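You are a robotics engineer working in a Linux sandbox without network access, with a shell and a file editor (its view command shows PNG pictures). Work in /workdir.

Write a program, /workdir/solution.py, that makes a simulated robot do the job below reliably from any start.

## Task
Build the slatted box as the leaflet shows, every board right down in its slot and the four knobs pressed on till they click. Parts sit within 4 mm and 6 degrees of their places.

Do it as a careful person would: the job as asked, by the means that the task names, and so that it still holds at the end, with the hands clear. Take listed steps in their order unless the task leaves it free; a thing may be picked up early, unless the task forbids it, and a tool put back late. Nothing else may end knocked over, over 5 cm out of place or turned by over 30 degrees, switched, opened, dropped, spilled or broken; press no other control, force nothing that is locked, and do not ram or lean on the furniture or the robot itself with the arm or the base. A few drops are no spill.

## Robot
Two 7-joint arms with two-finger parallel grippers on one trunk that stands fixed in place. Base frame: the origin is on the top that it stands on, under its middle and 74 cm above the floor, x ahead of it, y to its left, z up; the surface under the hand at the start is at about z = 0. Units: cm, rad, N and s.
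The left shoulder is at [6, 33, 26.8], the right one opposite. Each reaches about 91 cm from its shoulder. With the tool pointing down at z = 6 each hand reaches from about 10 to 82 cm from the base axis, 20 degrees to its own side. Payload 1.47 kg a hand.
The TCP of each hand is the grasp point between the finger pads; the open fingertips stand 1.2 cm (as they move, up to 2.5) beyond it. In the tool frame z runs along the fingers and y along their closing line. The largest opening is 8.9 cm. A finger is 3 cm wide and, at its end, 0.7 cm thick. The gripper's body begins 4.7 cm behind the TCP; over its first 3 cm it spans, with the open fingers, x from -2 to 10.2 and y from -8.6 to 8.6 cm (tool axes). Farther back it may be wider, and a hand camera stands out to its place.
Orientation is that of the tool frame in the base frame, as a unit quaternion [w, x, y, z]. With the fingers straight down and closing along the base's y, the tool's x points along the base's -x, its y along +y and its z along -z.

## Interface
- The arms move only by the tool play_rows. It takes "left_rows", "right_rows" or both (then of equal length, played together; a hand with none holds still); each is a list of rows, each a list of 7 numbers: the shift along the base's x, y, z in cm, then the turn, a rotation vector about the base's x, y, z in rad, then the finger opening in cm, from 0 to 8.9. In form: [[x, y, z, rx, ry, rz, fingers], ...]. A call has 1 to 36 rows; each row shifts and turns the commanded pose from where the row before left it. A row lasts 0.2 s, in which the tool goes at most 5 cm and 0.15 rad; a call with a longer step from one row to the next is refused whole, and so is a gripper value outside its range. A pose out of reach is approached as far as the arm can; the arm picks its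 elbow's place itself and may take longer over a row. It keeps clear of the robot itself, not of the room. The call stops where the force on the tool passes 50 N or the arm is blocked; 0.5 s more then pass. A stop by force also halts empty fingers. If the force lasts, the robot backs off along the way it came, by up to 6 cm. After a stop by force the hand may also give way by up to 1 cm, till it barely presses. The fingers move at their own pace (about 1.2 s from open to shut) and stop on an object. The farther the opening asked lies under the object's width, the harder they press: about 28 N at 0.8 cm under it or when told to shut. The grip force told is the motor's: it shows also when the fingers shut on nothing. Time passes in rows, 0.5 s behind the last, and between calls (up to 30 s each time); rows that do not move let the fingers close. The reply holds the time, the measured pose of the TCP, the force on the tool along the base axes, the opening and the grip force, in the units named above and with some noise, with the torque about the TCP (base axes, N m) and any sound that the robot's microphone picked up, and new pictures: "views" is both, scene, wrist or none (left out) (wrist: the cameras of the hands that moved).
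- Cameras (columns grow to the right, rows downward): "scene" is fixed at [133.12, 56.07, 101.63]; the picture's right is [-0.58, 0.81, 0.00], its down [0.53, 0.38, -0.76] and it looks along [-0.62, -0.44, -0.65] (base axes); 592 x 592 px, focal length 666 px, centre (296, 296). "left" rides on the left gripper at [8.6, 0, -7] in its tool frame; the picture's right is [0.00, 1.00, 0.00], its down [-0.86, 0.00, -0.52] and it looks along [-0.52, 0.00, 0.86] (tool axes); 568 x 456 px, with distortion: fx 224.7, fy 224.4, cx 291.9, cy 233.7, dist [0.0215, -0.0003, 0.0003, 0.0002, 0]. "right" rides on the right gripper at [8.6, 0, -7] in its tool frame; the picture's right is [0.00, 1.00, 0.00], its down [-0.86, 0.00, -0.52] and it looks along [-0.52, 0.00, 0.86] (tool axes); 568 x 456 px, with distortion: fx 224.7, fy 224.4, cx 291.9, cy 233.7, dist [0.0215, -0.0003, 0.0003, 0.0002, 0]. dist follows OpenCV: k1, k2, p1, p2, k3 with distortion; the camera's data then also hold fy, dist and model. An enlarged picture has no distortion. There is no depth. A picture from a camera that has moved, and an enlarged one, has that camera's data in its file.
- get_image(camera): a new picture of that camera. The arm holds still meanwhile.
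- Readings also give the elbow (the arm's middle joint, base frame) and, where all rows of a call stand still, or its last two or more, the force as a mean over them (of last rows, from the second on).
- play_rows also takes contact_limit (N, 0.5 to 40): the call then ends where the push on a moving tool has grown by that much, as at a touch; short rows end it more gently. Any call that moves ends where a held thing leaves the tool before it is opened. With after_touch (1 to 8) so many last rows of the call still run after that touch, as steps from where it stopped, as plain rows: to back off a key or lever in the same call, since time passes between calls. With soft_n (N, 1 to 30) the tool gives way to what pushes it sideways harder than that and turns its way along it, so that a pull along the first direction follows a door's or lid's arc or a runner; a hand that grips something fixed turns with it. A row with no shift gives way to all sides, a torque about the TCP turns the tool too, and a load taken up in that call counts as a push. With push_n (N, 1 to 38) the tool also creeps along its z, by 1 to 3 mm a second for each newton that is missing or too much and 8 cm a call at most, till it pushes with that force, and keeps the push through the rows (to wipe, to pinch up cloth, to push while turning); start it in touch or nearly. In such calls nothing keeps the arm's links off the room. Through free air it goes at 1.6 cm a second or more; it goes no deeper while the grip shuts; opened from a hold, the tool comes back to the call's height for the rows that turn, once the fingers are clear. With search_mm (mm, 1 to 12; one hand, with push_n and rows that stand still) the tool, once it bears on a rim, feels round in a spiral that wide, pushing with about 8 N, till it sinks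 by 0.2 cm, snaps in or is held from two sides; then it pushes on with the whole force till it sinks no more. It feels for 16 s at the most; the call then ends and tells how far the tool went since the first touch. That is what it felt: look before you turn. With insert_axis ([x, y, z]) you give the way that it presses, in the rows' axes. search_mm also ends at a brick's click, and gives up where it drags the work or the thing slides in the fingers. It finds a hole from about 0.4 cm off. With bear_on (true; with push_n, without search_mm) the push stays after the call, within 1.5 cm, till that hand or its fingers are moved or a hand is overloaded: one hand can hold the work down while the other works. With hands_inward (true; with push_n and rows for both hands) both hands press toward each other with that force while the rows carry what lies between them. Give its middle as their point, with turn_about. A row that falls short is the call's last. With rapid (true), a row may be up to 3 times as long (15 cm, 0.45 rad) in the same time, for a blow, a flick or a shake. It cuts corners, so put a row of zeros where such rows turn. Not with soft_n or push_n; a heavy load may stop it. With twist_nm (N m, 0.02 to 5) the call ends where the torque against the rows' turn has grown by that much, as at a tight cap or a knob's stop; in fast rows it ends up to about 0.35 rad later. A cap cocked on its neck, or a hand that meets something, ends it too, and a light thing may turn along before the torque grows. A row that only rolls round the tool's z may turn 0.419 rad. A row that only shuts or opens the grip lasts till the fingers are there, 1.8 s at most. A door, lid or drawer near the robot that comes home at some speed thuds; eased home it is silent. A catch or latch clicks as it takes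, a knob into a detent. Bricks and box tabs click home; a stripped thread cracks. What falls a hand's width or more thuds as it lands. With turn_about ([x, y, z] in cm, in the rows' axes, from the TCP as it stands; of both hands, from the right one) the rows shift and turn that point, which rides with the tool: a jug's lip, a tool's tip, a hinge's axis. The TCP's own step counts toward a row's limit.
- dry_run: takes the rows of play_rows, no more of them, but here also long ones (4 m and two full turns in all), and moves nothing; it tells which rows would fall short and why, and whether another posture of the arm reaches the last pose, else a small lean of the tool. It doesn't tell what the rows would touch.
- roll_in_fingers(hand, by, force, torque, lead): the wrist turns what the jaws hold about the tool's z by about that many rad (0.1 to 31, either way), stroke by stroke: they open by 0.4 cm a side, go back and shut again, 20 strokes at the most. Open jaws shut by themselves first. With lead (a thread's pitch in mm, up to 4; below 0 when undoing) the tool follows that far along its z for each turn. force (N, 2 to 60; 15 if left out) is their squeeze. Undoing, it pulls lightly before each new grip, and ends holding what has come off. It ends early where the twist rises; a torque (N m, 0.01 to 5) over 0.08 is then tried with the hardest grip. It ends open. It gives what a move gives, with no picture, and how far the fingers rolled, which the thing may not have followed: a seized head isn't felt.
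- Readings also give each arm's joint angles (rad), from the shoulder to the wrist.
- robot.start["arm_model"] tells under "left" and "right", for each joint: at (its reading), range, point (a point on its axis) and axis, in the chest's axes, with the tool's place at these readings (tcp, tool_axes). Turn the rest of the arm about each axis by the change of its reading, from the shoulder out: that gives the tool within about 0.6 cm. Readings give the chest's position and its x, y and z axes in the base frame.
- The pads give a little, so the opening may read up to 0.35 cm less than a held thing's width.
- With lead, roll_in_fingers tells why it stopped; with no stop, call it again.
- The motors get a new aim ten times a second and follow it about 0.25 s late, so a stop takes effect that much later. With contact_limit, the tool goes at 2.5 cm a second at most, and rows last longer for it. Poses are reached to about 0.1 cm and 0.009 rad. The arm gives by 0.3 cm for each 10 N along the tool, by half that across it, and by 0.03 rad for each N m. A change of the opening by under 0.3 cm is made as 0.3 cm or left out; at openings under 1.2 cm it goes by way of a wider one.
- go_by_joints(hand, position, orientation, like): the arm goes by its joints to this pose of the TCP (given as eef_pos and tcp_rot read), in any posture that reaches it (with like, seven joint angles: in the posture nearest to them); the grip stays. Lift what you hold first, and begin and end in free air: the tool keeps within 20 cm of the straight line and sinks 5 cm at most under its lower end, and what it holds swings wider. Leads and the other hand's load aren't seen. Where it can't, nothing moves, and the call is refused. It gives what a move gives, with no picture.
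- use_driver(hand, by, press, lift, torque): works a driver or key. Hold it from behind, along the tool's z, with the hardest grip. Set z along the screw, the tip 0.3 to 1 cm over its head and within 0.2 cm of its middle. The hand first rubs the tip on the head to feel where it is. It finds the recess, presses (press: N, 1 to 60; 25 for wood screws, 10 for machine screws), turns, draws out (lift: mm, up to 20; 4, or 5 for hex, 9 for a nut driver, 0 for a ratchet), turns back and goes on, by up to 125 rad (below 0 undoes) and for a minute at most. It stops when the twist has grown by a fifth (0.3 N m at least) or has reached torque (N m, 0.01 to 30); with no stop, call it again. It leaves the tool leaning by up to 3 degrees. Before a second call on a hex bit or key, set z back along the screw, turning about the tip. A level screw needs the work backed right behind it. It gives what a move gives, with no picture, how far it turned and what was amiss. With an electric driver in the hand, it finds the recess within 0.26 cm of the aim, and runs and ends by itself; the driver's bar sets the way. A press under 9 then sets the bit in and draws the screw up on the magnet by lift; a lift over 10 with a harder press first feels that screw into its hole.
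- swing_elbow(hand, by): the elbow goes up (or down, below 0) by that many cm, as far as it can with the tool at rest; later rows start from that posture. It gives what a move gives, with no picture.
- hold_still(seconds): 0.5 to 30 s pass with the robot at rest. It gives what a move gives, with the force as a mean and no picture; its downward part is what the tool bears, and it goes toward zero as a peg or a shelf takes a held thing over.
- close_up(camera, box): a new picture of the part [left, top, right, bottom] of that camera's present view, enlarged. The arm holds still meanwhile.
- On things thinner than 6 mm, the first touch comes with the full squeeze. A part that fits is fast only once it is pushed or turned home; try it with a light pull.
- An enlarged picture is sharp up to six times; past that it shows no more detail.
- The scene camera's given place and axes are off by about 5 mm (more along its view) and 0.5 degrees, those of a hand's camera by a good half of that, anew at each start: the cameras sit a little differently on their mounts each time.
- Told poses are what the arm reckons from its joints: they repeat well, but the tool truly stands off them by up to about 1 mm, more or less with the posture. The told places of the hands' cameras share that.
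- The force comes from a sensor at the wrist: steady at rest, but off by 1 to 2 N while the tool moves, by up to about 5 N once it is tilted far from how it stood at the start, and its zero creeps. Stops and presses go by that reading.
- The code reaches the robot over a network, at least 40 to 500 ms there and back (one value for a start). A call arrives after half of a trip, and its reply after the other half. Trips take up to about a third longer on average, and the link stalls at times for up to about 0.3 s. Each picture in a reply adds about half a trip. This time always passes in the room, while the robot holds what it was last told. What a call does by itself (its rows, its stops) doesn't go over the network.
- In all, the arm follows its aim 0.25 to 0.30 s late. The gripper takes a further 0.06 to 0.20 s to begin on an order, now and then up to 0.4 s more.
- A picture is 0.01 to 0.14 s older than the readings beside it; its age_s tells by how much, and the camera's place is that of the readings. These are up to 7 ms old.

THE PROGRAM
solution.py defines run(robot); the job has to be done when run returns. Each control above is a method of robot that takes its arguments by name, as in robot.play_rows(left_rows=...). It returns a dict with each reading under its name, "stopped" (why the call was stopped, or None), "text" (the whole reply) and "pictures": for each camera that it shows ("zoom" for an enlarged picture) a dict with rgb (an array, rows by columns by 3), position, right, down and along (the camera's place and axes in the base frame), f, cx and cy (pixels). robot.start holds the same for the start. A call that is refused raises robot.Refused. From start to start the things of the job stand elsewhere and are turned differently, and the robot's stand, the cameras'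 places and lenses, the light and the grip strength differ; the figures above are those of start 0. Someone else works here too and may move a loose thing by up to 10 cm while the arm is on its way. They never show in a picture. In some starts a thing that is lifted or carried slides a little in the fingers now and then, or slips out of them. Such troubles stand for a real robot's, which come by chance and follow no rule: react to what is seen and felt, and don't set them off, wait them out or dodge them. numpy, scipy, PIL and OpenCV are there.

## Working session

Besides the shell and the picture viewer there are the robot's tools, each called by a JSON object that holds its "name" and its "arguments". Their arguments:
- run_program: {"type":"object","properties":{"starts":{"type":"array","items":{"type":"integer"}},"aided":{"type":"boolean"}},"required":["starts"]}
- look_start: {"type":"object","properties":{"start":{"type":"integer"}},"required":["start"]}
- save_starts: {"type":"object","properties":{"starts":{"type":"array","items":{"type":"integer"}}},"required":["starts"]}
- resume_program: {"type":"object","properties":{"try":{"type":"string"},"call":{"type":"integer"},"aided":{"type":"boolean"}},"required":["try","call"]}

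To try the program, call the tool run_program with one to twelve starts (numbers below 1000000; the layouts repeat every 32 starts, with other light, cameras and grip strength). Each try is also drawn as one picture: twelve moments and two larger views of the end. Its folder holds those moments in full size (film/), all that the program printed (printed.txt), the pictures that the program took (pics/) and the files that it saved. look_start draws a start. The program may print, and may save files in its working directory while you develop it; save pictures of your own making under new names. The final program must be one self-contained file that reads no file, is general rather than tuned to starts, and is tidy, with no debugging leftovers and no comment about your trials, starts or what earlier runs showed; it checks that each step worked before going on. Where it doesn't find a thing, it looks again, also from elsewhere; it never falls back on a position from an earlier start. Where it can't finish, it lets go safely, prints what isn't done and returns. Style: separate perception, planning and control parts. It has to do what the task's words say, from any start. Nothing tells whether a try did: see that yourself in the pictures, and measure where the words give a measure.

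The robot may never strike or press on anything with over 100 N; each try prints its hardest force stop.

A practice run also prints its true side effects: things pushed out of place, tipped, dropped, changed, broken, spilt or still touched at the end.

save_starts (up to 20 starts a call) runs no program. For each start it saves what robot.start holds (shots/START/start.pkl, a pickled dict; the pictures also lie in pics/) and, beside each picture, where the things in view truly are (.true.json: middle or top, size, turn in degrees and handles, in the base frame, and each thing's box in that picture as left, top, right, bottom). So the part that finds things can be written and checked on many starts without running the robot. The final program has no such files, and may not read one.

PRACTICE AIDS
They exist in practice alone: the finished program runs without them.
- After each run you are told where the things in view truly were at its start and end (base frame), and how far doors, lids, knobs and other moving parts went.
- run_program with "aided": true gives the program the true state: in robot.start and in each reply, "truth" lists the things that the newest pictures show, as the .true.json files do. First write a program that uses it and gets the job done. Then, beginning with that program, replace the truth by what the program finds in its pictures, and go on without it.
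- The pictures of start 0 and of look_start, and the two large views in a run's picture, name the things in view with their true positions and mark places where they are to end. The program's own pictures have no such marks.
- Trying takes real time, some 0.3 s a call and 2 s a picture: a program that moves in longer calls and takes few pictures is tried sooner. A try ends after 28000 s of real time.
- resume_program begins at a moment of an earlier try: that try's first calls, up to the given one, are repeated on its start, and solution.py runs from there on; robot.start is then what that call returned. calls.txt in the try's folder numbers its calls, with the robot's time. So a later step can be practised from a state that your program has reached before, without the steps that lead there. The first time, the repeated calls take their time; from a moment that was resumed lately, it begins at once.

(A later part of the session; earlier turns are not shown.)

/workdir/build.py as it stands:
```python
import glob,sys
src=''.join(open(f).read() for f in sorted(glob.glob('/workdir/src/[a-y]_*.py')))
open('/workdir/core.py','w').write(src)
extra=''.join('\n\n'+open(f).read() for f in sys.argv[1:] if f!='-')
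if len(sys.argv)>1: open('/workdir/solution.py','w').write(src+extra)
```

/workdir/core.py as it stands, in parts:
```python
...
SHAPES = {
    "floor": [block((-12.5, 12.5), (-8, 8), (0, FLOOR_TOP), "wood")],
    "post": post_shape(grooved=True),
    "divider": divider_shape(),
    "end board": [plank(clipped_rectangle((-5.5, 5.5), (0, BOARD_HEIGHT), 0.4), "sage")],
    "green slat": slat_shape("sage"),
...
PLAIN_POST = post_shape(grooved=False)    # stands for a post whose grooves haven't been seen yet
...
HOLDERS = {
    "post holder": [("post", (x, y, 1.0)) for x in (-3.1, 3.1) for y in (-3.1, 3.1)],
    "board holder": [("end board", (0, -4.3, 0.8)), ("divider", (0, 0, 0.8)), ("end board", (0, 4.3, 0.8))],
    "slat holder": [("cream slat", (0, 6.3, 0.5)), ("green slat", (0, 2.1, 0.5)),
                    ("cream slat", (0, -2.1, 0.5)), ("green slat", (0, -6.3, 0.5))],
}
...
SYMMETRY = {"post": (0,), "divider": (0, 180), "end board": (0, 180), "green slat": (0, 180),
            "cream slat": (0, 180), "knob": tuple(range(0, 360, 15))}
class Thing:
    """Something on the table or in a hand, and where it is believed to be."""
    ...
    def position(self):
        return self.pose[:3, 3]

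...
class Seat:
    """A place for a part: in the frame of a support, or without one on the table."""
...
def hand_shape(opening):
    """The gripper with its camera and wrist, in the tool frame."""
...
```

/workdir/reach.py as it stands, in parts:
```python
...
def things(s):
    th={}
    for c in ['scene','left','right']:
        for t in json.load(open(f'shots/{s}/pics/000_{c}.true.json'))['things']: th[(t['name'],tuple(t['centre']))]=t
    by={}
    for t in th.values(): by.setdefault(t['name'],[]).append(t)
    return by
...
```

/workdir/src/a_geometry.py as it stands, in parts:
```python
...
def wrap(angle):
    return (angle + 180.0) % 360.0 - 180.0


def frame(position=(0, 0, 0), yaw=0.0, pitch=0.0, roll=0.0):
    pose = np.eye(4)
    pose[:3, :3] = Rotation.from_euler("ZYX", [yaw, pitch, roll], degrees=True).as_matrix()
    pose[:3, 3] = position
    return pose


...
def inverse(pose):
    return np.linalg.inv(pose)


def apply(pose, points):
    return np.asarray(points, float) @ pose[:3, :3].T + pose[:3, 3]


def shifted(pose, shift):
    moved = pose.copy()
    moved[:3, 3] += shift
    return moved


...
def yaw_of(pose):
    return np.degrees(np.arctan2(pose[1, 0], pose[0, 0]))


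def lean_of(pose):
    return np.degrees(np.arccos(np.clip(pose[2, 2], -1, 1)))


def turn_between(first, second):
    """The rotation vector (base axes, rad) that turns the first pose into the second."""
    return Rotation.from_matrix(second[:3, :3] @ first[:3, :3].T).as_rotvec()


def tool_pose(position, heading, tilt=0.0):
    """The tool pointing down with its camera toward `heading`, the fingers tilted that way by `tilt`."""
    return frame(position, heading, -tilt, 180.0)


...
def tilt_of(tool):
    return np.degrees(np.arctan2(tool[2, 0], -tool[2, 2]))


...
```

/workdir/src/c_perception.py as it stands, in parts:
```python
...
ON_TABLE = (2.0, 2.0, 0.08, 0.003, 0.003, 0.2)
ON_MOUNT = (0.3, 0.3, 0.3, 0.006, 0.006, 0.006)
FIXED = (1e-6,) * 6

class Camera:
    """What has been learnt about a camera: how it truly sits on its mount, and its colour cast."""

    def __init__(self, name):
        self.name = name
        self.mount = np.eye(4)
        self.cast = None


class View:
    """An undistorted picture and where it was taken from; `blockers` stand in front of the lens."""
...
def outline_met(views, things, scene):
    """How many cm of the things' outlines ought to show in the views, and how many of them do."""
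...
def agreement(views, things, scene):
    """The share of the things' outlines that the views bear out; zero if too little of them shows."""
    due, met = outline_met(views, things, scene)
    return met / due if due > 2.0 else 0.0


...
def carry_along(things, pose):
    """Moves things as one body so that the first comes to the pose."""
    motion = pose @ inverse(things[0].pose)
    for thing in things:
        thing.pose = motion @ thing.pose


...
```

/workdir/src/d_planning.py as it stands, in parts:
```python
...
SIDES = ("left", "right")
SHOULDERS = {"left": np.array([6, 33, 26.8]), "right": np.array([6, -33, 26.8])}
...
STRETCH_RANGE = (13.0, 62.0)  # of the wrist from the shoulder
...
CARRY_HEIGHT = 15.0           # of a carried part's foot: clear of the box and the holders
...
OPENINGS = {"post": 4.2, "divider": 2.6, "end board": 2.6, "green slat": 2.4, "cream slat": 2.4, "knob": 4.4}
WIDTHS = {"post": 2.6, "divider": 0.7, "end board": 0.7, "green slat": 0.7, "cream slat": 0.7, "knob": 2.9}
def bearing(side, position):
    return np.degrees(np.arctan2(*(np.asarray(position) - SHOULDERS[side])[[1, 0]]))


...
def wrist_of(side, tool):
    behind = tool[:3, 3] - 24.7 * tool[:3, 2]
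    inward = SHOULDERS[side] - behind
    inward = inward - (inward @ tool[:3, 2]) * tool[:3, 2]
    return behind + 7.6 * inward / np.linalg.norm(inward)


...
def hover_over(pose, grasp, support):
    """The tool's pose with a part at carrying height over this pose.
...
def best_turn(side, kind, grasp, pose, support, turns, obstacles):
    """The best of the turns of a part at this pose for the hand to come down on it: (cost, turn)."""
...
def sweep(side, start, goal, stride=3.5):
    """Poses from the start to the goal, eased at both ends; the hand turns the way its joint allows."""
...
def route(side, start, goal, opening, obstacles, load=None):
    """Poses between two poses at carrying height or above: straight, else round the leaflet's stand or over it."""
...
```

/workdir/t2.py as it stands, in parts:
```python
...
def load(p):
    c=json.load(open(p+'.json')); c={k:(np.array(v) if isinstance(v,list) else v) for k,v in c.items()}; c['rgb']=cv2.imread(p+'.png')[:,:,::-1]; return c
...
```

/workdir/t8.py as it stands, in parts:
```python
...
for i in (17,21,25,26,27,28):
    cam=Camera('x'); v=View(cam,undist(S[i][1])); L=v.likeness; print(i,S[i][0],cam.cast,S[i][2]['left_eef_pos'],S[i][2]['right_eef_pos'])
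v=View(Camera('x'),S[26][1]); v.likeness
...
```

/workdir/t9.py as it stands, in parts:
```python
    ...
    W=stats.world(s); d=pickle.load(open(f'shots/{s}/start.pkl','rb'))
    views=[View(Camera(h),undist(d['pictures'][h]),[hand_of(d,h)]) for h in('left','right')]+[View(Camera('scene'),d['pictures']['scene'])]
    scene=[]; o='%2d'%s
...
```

```bash
cd /workdir; python - <<'EOF'
s=open('src/c_perception.py').read()
s=s.replace('''    def __init__(self, name):
        self.name = name
        self.mount = np.eye(4)''','''    def __init__(self):
        self.mount = np.eye(4)''')
s=s.replace('''FIXED = (1e-6,) * 6''','''IN_SLOT = (0.25, 0.08, 0.05, 0.015, 0.004, 0.015)
IN_HAND = (0.2, 0.04, 0.4, 0.004, 0.02, 0.004)
FIXED = (1e-6,) * 6''')
open('src/c_perception.py','w').write(s)
s=open('src/d_planning.py').read()
s+='''

def viewpoint(side, target, turn, height):
    """A pose of the tool in reach, turned so against the arm, from which its camera looks at the target."""
    tilt = 15.0
    heading = bearing(side, target) + turn
    offset = 6.5 - (height + 9 - target[2]) * np.tan(np.radians(31 - tilt))
    tool = shifted(tool_pose((*target[:2], height), heading, tilt), apply(frame(yaw=heading), (-offset, 0, 0)))
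    while np.linalg.norm(wrist_of(side, tool) - SHOULDERS[side]) > STRETCH_RANGE[1] - 2:
        tool = shifted(tool, apply(frame(yaw=bearing(side, tool[:3, 3])), (-1, 0, 0)))
    return tool


def own_side(side, x, y, z, heading=0.0, tilt=0.0):
    """A pose given for the left hand, mirrored for the right."""
    sign = 1 if side == "left" else -1
    return tool_pose((x, sign * y, z), sign * heading, tilt)


RESTS = {side: own_side(side, 36, 50, 32) for side in SIDES}
LOOKOUTS = [{side: own_side(side, *pose) for side in SIDES}
            for pose in ((54, 27, 36, 0, 5), (42, 44, 38, 0, 5), (62, 14, 33, 0, 15), (52, 30, 36, 90, 0))]
'''
open('src/d_planning.py','w').write(s)
EOF
sed -i "s/Camera(h)/Camera()/g; s/Camera('scene')/Camera()/g; s/Camera('x')/Camera()/g" t*.py
cat > src/e_control.py <<'EOF'


# ======================================================================================================
# Control
# ======================================================================================================

ROWS_PER_CALL = 36


class Arm:
    """One arm with its hand and camera: the last readings, and the moves that it makes."""

    def __init__(self, robot, side):
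        self.robot, self.side = robot, side
        self.camera = Camera()
        self.asked_opening = 8.9
        self.load = None          # the part in the fingers and its pose in the tool frame
        self.take_in(robot.start)

    def take_in(self, reply):
        w, x, y, z = reply[f"{self.side}_tcp_rot"]
        self.tool = frame(reply[f"{self.side}_eef_pos"])
        self.tool[:3, :3] = Rotation.from_quat([x, y, z, w]).as_matrix()
        self.opening = reply[f"{self.side}_opening"]
        self.report = reply["text"]
        if self.load:
            self.load[0].pose = self.tool @ self.load[1]

    def hand(self):
        return Thing("hand", self.tool, hand_shape(round(self.opening, 1)))

    def play(self, poses, **options):
        """Takes the tool through the poses; tells why it stopped, if it did."""
        rows = [[*(after - before)[:3, 3], *turn_between(before, after), self.asked_opening]
                for before, after in zip([self.tool, *poses], poses)]
        for first in range(0, len(rows), ROWS_PER_CALL):
            batch = np.round(rows[first:first + ROWS_PER_CALL], 5).tolist()
            reply = self.robot.play_rows(**{f"{self.side}_rows": batch}, **options)
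            self.take_in(reply)
            if reply["stopped"]:
                return reply["stopped"]
        return None

    def glide(self, goal, stride=2.0):
        return self.play(sweep(self.side, self.tool, goal, stride))

    def feel_to(self, goal, limit, stride=0.5):
        """Goes straight to the goal unless the push on the tool grows by the limit."""
        count = int(np.linalg.norm(goal[:3, 3] - self.tool[:3, 3]) / stride) + 1
        return self.play([shifted(goal, (self.tool - goal)[:3, 3] * (1 - k / count)) for k in range(1, count + 1)],
                         contact_limit=limit)

    def settle(self, goal, points=((0, 0, 0),), tolerance=0.05):
        """Takes out what is left of the error, sideways, of these points of the tool frame."""
        for _ in range(5):
            if np.linalg.norm((apply(goal, points) - apply(self.tool, points))[:, :2], axis=1).max() <= tolerance:
                break
            self.play([goal])

    def grip(self, opening):
        self.asked_opening = opening
        self.play([self.tool])

    def holds(self, kind):
        return abs(self.opening - WIDTHS[kind]) < 0.3

    def look(self, things=()):
        """A picture, enlarged as far as it still takes in these things."""
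        plain = self.robot.start["pictures"][self.side]
        size = np.array(plain["rgb"].shape[1::-1])
        low, high = np.zeros(2), size
        if things:
            mounting = inverse(Arm(self.robot, self.side).tool) @ View(self.camera, plain).told
            local = apply(inverse(self.tool @ mounting), np.vstack([thing.skin() for thing in things]))
            local[:, 2] = np.maximum(local[:, 2], 1)
            pixels = np.vstack([(local[:, :2] + margin) / local[:, 2:] for margin in (-1.0, 1.0)])
            pixels = np.clip(plain["f"] * pixels + (plain["cx"], plain["cy"]), 0, size)
            half = size / 2 * max(np.max(np.ptp(pixels, axis=0) / size), 1 / 5)
            middle = np.clip((pixels.min(0) + pixels.max(0)) / 2, half, size - half)
            low, high = middle - half, middle + half
        reply = self.robot.close_up(camera=self.side, box=[int(round(value)) for value in (*low, *high)])
        return View(self.camera, reply["pictures"]["zoom"], [self.hand()])
EOF
cat > src/f_job.py <<'EOF'


# ======================================================================================================
# The job
# ======================================================================================================

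class Stuck(Exception):
    """The job can't go on."""


class Builder:
    def __init__(self, robot):
        self.robot = robot
        self.arms = {side: Arm(robot, side) for side in SIDES}
        self.things = []
        self.floor = None
        self.seats = []

    # ---- knowing where things are

    def group(self, thing):
        """The things that stand or move together with this one, the lowest first."""
        base = thing.support or thing
        return [base, *(other for other in self.things if other.support is base)]

    def apart_from(self, things):
        return [thing for thing in self.things if thing not in things]

    def overview(self, lookout):
        views = []
        for side, arm in self.arms.items():
            self.travel(arm, lookout[side], alone=False)
            views.append(arm.look())
        return views

    def survey(self):
        """Finds the floor board, the holders with their parts, the leaflet and the knobs."""
        missing = ["floor", *HOLDERS, "leaflet"]
        for lookout in LOOKOUTS:
            views = self.overview(lookout)
            for kind in list(missing):
                base = Thing(kind, frame())
                group = [base, *(Thing(part, frame(place), PLAIN_POST if part == "post" else None, base)
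                                 for part, place in HOLDERS.get(kind, ()))]
                share, pose = locate(views, group, self.things)[0]
                if share > 0.55:
                    carry_along(group, pose)
                    self.things += group
                    missing.remove(kind)
            if not missing:
                self.floor = next(thing for thing in self.things if thing.kind == "floor")
                self.find_knobs(views)
                return views
        raise Stuck("not found: " + ", ".join(missing))

    def find_knobs(self, views):
        """Takes note of the knobs that stand on the table."""
        self.things = [thing for thing in self.things if thing.kind != "knob" or thing.support]
        knobs = []
        for share, pose in locate(views, [Thing("knob", frame())], self.things, count=10):
            if share > 0.7 and all(np.linalg.norm(pose[:3, 3] - knob.position) > 2 for knob in knobs):
                knobs.append(Thing("knob", frame((*pose[:2, 3], 0))))
        self.things += knobs

    def calibrate(self, arm):
        """Learns how a hand's camera sits on its mount, from views of the floor board from three sides."""
        views = []
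        for turn in (-85, 0, 85):
            self.travel(arm, viewpoint(arm.side, self.floor.position, turn, 21))
            views.append(arm.look([self.floor]))
        fit(views, [self.floor], self.things, (2, 2, 0.02, 0.001, 0.001, 0.2), reach=2.0, calibrate=True)
        return all(agreement([view], [self.floor], self.things) > 0.8 for view in views)

    def track(self, view, thing):
        """Brings the pose of a thing and its group up to date; False if it isn't where it was."""
        group = self.group(thing)
        before = group[0].pose
        carry_along(group, frame((*before[:2, 3], 0), yaw_of(before)))
        fit([view], group, self.things, ON_TABLE, reach=1.2)
        if agreement([view], group, self.things) > 0.7:
            return True
        carry_along(group, before)
        return False

    def search(self, thing):
        """Looks for a thing and its group all over the table."""
        group = self.group(thing)
        for lookout in LOOKOUTS:
            views = self.overview(lookout)
            if group[0].kind == "knob":
                return self.find_knobs(views)
            results = [pose for share, pose in locate(views, group, self.apart_from(group), count=6) if share > 0.65]
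            if results:
                results = [pose for pose in results if np.linalg.norm((pose - results[0])[:2, 3]) < 0.7]
                return carry_along(group, min(results, key=lambda pose: abs(yaw_of(inverse(group[0].pose) @ pose))))
        raise Stuck(f"lost sight of the {group[0].kind}")

    def read_grooves(self, view):
        for post in self.things:
            if post.solids is PLAIN_POST:
                turn = groove_turn(view, post, self.things)
                if turn is not None:
                    post.pose, post.solids = post.pose @ frame(yaw=turn), SHAPES["post"]

    # ---- moving

    def travel(self, arm, goal, alone=True):
        """Takes a hand to a pose at carrying height or above; with `alone` the other makes room first."""
        for other in self.arms.values():
            if alone and other is not arm:
                self.travel(other, RESTS[other.side], alone=False)
        if np.abs(arm.tool - goal)[:3].max() > 0.2:
            stopped = arm.play(route(arm.side, arm.tool, goal, round(arm.opening, 1), self.things, arm.load))
            if stopped:
                raise Stuck(stopped)

    def take(self, transfer):
        """Looks at a part again and takes it; False if the plan has to be made anew."""
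        arm, part, grasp = self.arms[transfer.side], transfer.part, transfer.grasp
        part.pose = part.pose @ frame(yaw=transfer.pick_turn)
        planned = part.pose
        arm.asked_opening = OPENINGS[part.kind]
        self.travel(arm, hover_over(part.pose, grasp, part.support))
        view = arm.look(self.group(part))
        if not self.track(view, part):
            self.search(part)
            return False
        if part.support:
            fit([view], [part], self.things, IN_SLOT, reach=0.5)
        self.read_grooves(view)
        if part.solids is PLAIN_POST:
            self.travel(arm, viewpoint(arm.side, part.position, 0, 22))
            self.read_grooves(arm.look([part]))
            return False
        if part.kind == "knob":
            part.pose = frame((*part.position[:2], 0), yaw_of(planned))
        if np.abs(part.pose - planned)[:3].max() > 1.5 or abs(yaw_of(inverse(planned) @ part.pose)) > 8:
            return False
        hover, goal = hover_over(part.pose, grasp, part.support), part.pose @ grasp
        arm.glide(hover)
        if not arm.feel_to(goal, 6):
            arm.settle(goal, tolerance=0.08)
            arm.grip(0)
            if arm.holds(part.kind):
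                arm.load = (part, inverse(grasp))
                part.support = part.seat = None
                arm.glide(shifted(arm.tool, (hover - goal)[:3, 3]), stride=1.5)
                return True
            arm.grip(OPENINGS[part.kind])
        arm.glide(hover)
        return False

    def aim(self, arm, seat, turn):
        """Looks at the part in the hand and at its seat: the tool's pose with the part seated."""
        part = arm.load[0]
        near = [thing for thing in self.group(self.floor) if thing.kind == "post"
                and np.linalg.norm((thing.pose - seat.pose)[:2, 3]) < 1]
        view = arm.look([part, *(near or [self.floor])] if seat.support else [part])
        fit([view], [part], self.things, IN_HAND, reach=1.0, pivot=arm.tool)
        arm.load = (part, inverse(arm.tool) @ part.pose)
        if seat.support and not self.track(view, seat.support):
            return None
        return seat.pose @ frame(yaw=turn) @ inverse(arm.load[1])

    def insert(self, arm, seat, goal):
        """Lowers the part into its seat; tells how far short of it the tool stopped."""
        part, hold = arm.load
        above = shifted(goal, (0, 0, seat.depth + 0.7))
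        arm.glide(above, stride=1.5)
        skin = np.vstack([solid.corners for solid in part.solids])
        arm.settle(above, apply(hold, skin[skin[:, 2] < 0.1]), 0.06)
        heights = [seat.depth + 0.7]
        while heights[-1] > -0.7:
            heights.append(heights[-1] - (0.5 if 1.0 < heights[-1] < seat.depth - 0.8 else 0.2))
        arm.play([shifted(arm.tool, (0, 0, height - heights[0])) for height in heights[1:]], contact_limit=7)
        if seat.kind == "knob" and seat.support and arm.tool[2, 3] - goal[2, 3] < 0.6:
            arm.feel_to(shifted(arm.tool, (0, 0, -1.6)), 25, stride=0.1)
        return arm.tool[2, 3] - goal[2, 3]

    def put(self, arm, seat):
        part, grasp = arm.load[0], inverse(arm.load[1])
        cost, turn = best_turn(arm.side, part.kind, grasp, seat.pose, seat.support, seat.turns, self.apart_from([part]))
        self.travel(arm, hover_over(seat.pose @ frame(yaw=turn), grasp, seat.support))
        for attempt in range(3):
            goal = self.aim(arm, seat, turn)
            if goal is None:
                raise Stuck("floor moved")
            if seat.pose[2, 3] + seat.depth < 5 and seat.support:
                arm.glide(shifted(goal, (0, 0, seat.depth + 2.5)))
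                goal = self.aim(arm, seat, turn)
                if goal is None:
                    raise Stuck("floor moved")
            if self.insert(arm, seat, goal) < 0.35:
                break
            arm.glide(shifted(arm.tool, (0, 0, CARRY_HEIGHT - part.position[2])))
        else:
            raise Stuck("doesn't go in")
        arm.load = None
        part.pose, part.support, part.seat = seat.pose @ frame(yaw=turn), seat.support, seat
        arm.grip(OPENINGS[part.kind])
        arm.glide(shifted(arm.tool, (0, 0, CARRY_HEIGHT - part.position[2])))
        view = arm.look(self.group(part))
        self.track(view, part)

    def do_step(self, kind):
        seats = [seat for seat in self.seats if seat.kind == kind]
        for _ in range(6 * len(seats)):
            free = [seat for seat in seats if all(thing.seat is not seat for thing in self.things)]
            if not free:
                return
            parts = [thing for thing in self.things if thing.kind == kind and thing.seat not in seats]
            transfer = next_transfer(self.things, parts, free)
            if not transfer:
                raise Stuck(f"no way to bring a {kind} to its place")
            if self.take(transfer):
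                self.put(self.arms[transfer.side], transfer.seat)
        raise Stuck(f"too many attempts at a {kind}")

    def build(self):
        self.survey()
        self.seats = [Seat(kind, place, self.floor, depth, SYMMETRY[kind])
                      for kind, depth, places in STEPS for place in places]
        for arm in reversed(self.arms.values()):
            if not self.calibrate(arm):
                raise Stuck("calibration")
        for kind, _, _ in STEPS:
            self.do_step(kind)
        for turn in (-60, 60):
            arm = self.arms["right"]
            self.travel(arm, viewpoint(arm.side, self.floor.position + (0, 0, 6), turn, 26))
            self.track(arm.look(self.group(self.floor)), self.floor)
        self.travel(arm, RESTS[arm.side])


def run(robot):
    try:
        Builder(robot).build()
    except Stuck as reason:
        print("Not done:", reason)
EOF
cat > hook.py <<'EOF'
# ---- development hook (not part of the final program)
import pickle as _pk, time as _time, traceback as _tb, zlib as _zl
_LOG = open('log.txt', 'w'); _CALLS = []; _STATE = {'truth': [], 'n': 0}
def _log(*a):
    print(*a, file=_LOG, flush=True)
def _r(a, n=2): return np.round(np.asarray(a, float), n).tolist()
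_NAMES = {'floor': 'mortised floor board', 'post': 'corner post', 'green slat': 'side slat', 'cream slat': 'side slat', 'end board': 'end board', 'divider': 'divider board', 'knob': 'post knob'}
_HT = {'floor': 1.8, 'post': 11.5, 'green slat': 4.6, 'cream slat': 4.6, 'end board': 9.2, 'divider': 9.2, 'knob': 2.3}
def _err(t):
    c = [q for q in _STATE['truth'] if q['name'] == _NAMES.get(t.kind)]
    if not c: return ''
    mid = apply(t.pose, (0, 0, _HT[t.kind] / 2))
    q = min(c, key=lambda q: np.linalg.norm(np.array(q['centre']) - mid))
    e = (mid - q['centre']) @ t.pose[:3, :3]
    return ' ERR(own axes) %s yaw %.1f tilt %s/%.1f' % (_r(e), wrap(2 * (yaw_of(t.pose) - q['yaw'])) / 2 if t.kind != 'knob' else 0, q['tilt'], lean_of(t.pose))
class _Spy:
    def __init__(s, robot): s._r = robot; s.start = robot.start; s.Refused = robot.Refused
    def __getattr__(s, name):
        f = getattr(s._r, name)
        def call(**kw):
            rep = f(**kw); _STATE['n'] += 1
            if rep.get('pictures') and 'truth' in rep: _STATE['truth'] = rep['truth']
            keep = dict(rep); keep['pictures'] = {k: dict(v, rgb=cv2.imencode('.png', v['rgb'])[1]) for k, v in rep.get('pictures', {}).items()}
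            _CALLS.append((name, kw, keep))
            side = 'left' if 'left_rows' in kw or kw.get('hand') == 'left' else 'right'
            if side + '_eef_pos' in rep:
                rows = np.array(kw.get(side + '_rows', [[0] * 7]))
                extra = [l for l in rep['text'].split('\n') if not l.startswith(('t:', 'left_', 'right_', 'chest', 'left joints', 'right joints', 'truth', 'TRUTH'))]
                _log(' #%d t=%.1f %s %dx%s g%.1f %s -> %s F%s T%s op %.2f/%.0f el%s %s' % (_STATE['n'], rep['t'], side[0], len(rows), _r(rows[:, :3].sum(0)), rows[-1, 6], {k: v for k, v in kw.items() if 'rows' not in k} or '', rep[side + '_eef_pos'], rep[side + '_wrist_force'], rep[side + '_torque'], rep[side + '_opening'], rep[side + '_finger_force'], _r(rep[side + '_elbow'], 0), ' | '.join(extra)[:400]))
            else: _log(' #%d %s %s' % (_STATE['n'], name, kw))
            return rep
        return call
_fit0, _loc0, _agr0, _nt0, _gt0 = fit, locate, agreement, next_transfer, groove_turn
def fit(views, things, scene, spread, reach=1.0, pivot=None, calibrate=False):
    before = things[0].pose.copy(); _fit0(views, things, scene, spread, reach, pivot, calibrate)
    if not _STATE.get('quiet'):
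        ref = before if pivot is None else pivot
        d = inverse(ref) @ things[0].pose @ inverse(before) @ ref
        due, met = outline_met(views, things, scene)
        _log('   fit %s(%d)%s moved %s rot %s met %.0f/%.0f=%.2f at %s %.1f%s' % (things[0].kind, len(things), ' in hand' if pivot is not None else '', _r(d[:3, 3]), _r(np.degrees(turn_between(np.eye(4), d))), met, due, met / max(due, 1e-6), _r(things[0].position), yaw_of(things[0].pose), _err(things[0])))
        if calibrate: _log('   mount', _r(views[0].camera.mount[:3, 3]), _r(np.degrees(turn_between(np.eye(4), views[0].camera.mount))), [round(_agr0([v], things, scene), 2) for v in views])
def locate(views, things, others, count=4):
    _STATE['quiet'] = True; res = _loc0(views, things, others, count); _STATE['quiet'] = False
    _log('   locate', things[0].kind, [(round(float(a), 2), _r(p[:2, 3], 1), round(yaw_of(p))) for a, p in res[:6]]); return res
def next_transfer(*a):
    t = _nt0(*a)
    if t: _log('PLAN %s %s %s -> %s tilt %.0f grasp %s cost %.1f' % (t.side, t.part.kind, _r(t.part.position, 1), _r(t.seat.pose[:3, 3], 1), tilt_of(t.grasp), _r(t.grasp[:3, 3], 1), t.cost))
    return t
def groove_turn(view, post, scene):
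    r = _gt0(view, post, scene)
    c = [q for q in _STATE['truth'] if q['name'] == 'corner post' and np.linalg.norm(np.array(q['centre'][:2]) - post.position[:2]) < 2]
    _log('   grooves', r, 'yaw', None if r is None else round(wrap(yaw_of(post.pose) + r)), 'truth', [q['yaw'] for q in c]); return r
_run0 = run
def run(robot):
    t0 = _time.time()
    try: _run0(_Spy(robot))
    except Exception: _log(_tb.format_exc()); print(_tb.format_exc()[-600:])
    finally:
        if not _STATE.get('replay'): _pk.dump((robot.start, _CALLS), open('calls.pkl', 'wb'))
        print('calls', len(_CALLS), 'real', round(_time.time() - t0))
EOF
python build.py hook.py; python -c "import solution"; rm -f log.txt
```

```text
(no output)
```

{"name": "run_program", "arguments": {"starts": [5], "aided": true}}

```text
start 5: the program ran to its end; ended at 558 s after 232 calls; force stops 0; side effects: sc knob3 is still touched; picture: runs/008_start5/film.png
truly, at the start (base frame, cm): mortised floor board middle [50.1, -7.5, 0.9], turned 89.0 degrees; corner post middle [54.6, 25.3, 6.8], turned 170.0 degrees; corner post middle [55.6, 31.4, 6.8], turned 80.0 degrees; corner post middle [49.5, 32.4, 6.8], turned 170.0 degrees; corner post middle [48.4, 26.3, 6.8], turned -100.0 degrees; side slat middle [56.1, -39.6, 2.8], turned 93.0 degrees; side slat middle [64.5, -39.2, 2.8], turned 93.0 degrees; side slat middle [60.3, -39.4, 2.8], turned 93.0 degrees; side slat middle [51.9, -39.8, 2.8], turned 93.0 degrees; end board middle [44.5, 10.8, 5.4], turned 180.0 degrees; end board middle [44.6, 19.4, 5.4], turned 180.0 degrees; divider board middle [44.6, 15.1, 5.4], turned 180.0 degrees; post knob middle [31.9, -58.9, 1.2], turned 145.0 degrees; post knob middle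 [39.7, -39.3, 1.2], turned -156.0 degrees; post knob middle [23.1, -27.5, 1.2], turned -146.0 degrees; post knob middle [34.3, -25.9, 1.2], turned -9.0 degrees
truly, at the end (base frame, cm): mortised floor board middle [50.1, -7.5, 0.9], turned 89.0 degrees; corner post middle [56.4, 3.1, 6.4], turned 179.0 degrees; corner post middle [56.2, -18.2, 6.4], turned 89.0 degrees; corner post middle [43.8, -18.1, 6.4], turned -1.0 degrees; corner post middle [44.0, 3.3, 6.4], turned -91.0 degrees; side slat middle [56.6, -7.6, 4.1], turned -91.0 degrees; side slat middle [64.6, -39.7, 2.8], turned 93.0 degrees; side slat middle [43.6, -7.3, 4.1], turned -90.0 degrees; side slat middle [56.6, -7.6, 8.7], turned -91.0 degrees; end board middle [50.0, -18.5, 6.4], turned 179.0 degrees; end board middle [50.2, 3.5, 6.4], turned 179.0 degrees; divider board middle [50.1, -7.5, 5.2], turned 179.0 degrees; post knob middle [56.4, 3.2, 12.5], turned -146.0 degrees; post knob middle [39.7, -39.3, 1.2], turned -156.0 degrees; post knob middle [23.1, -27.5, 1.2], turned -146.0 degrees; post knob middle [43.9, -18.0, 16.0], turned -10.0 degrees
Not done: floor moved
calls 232 real 713
```

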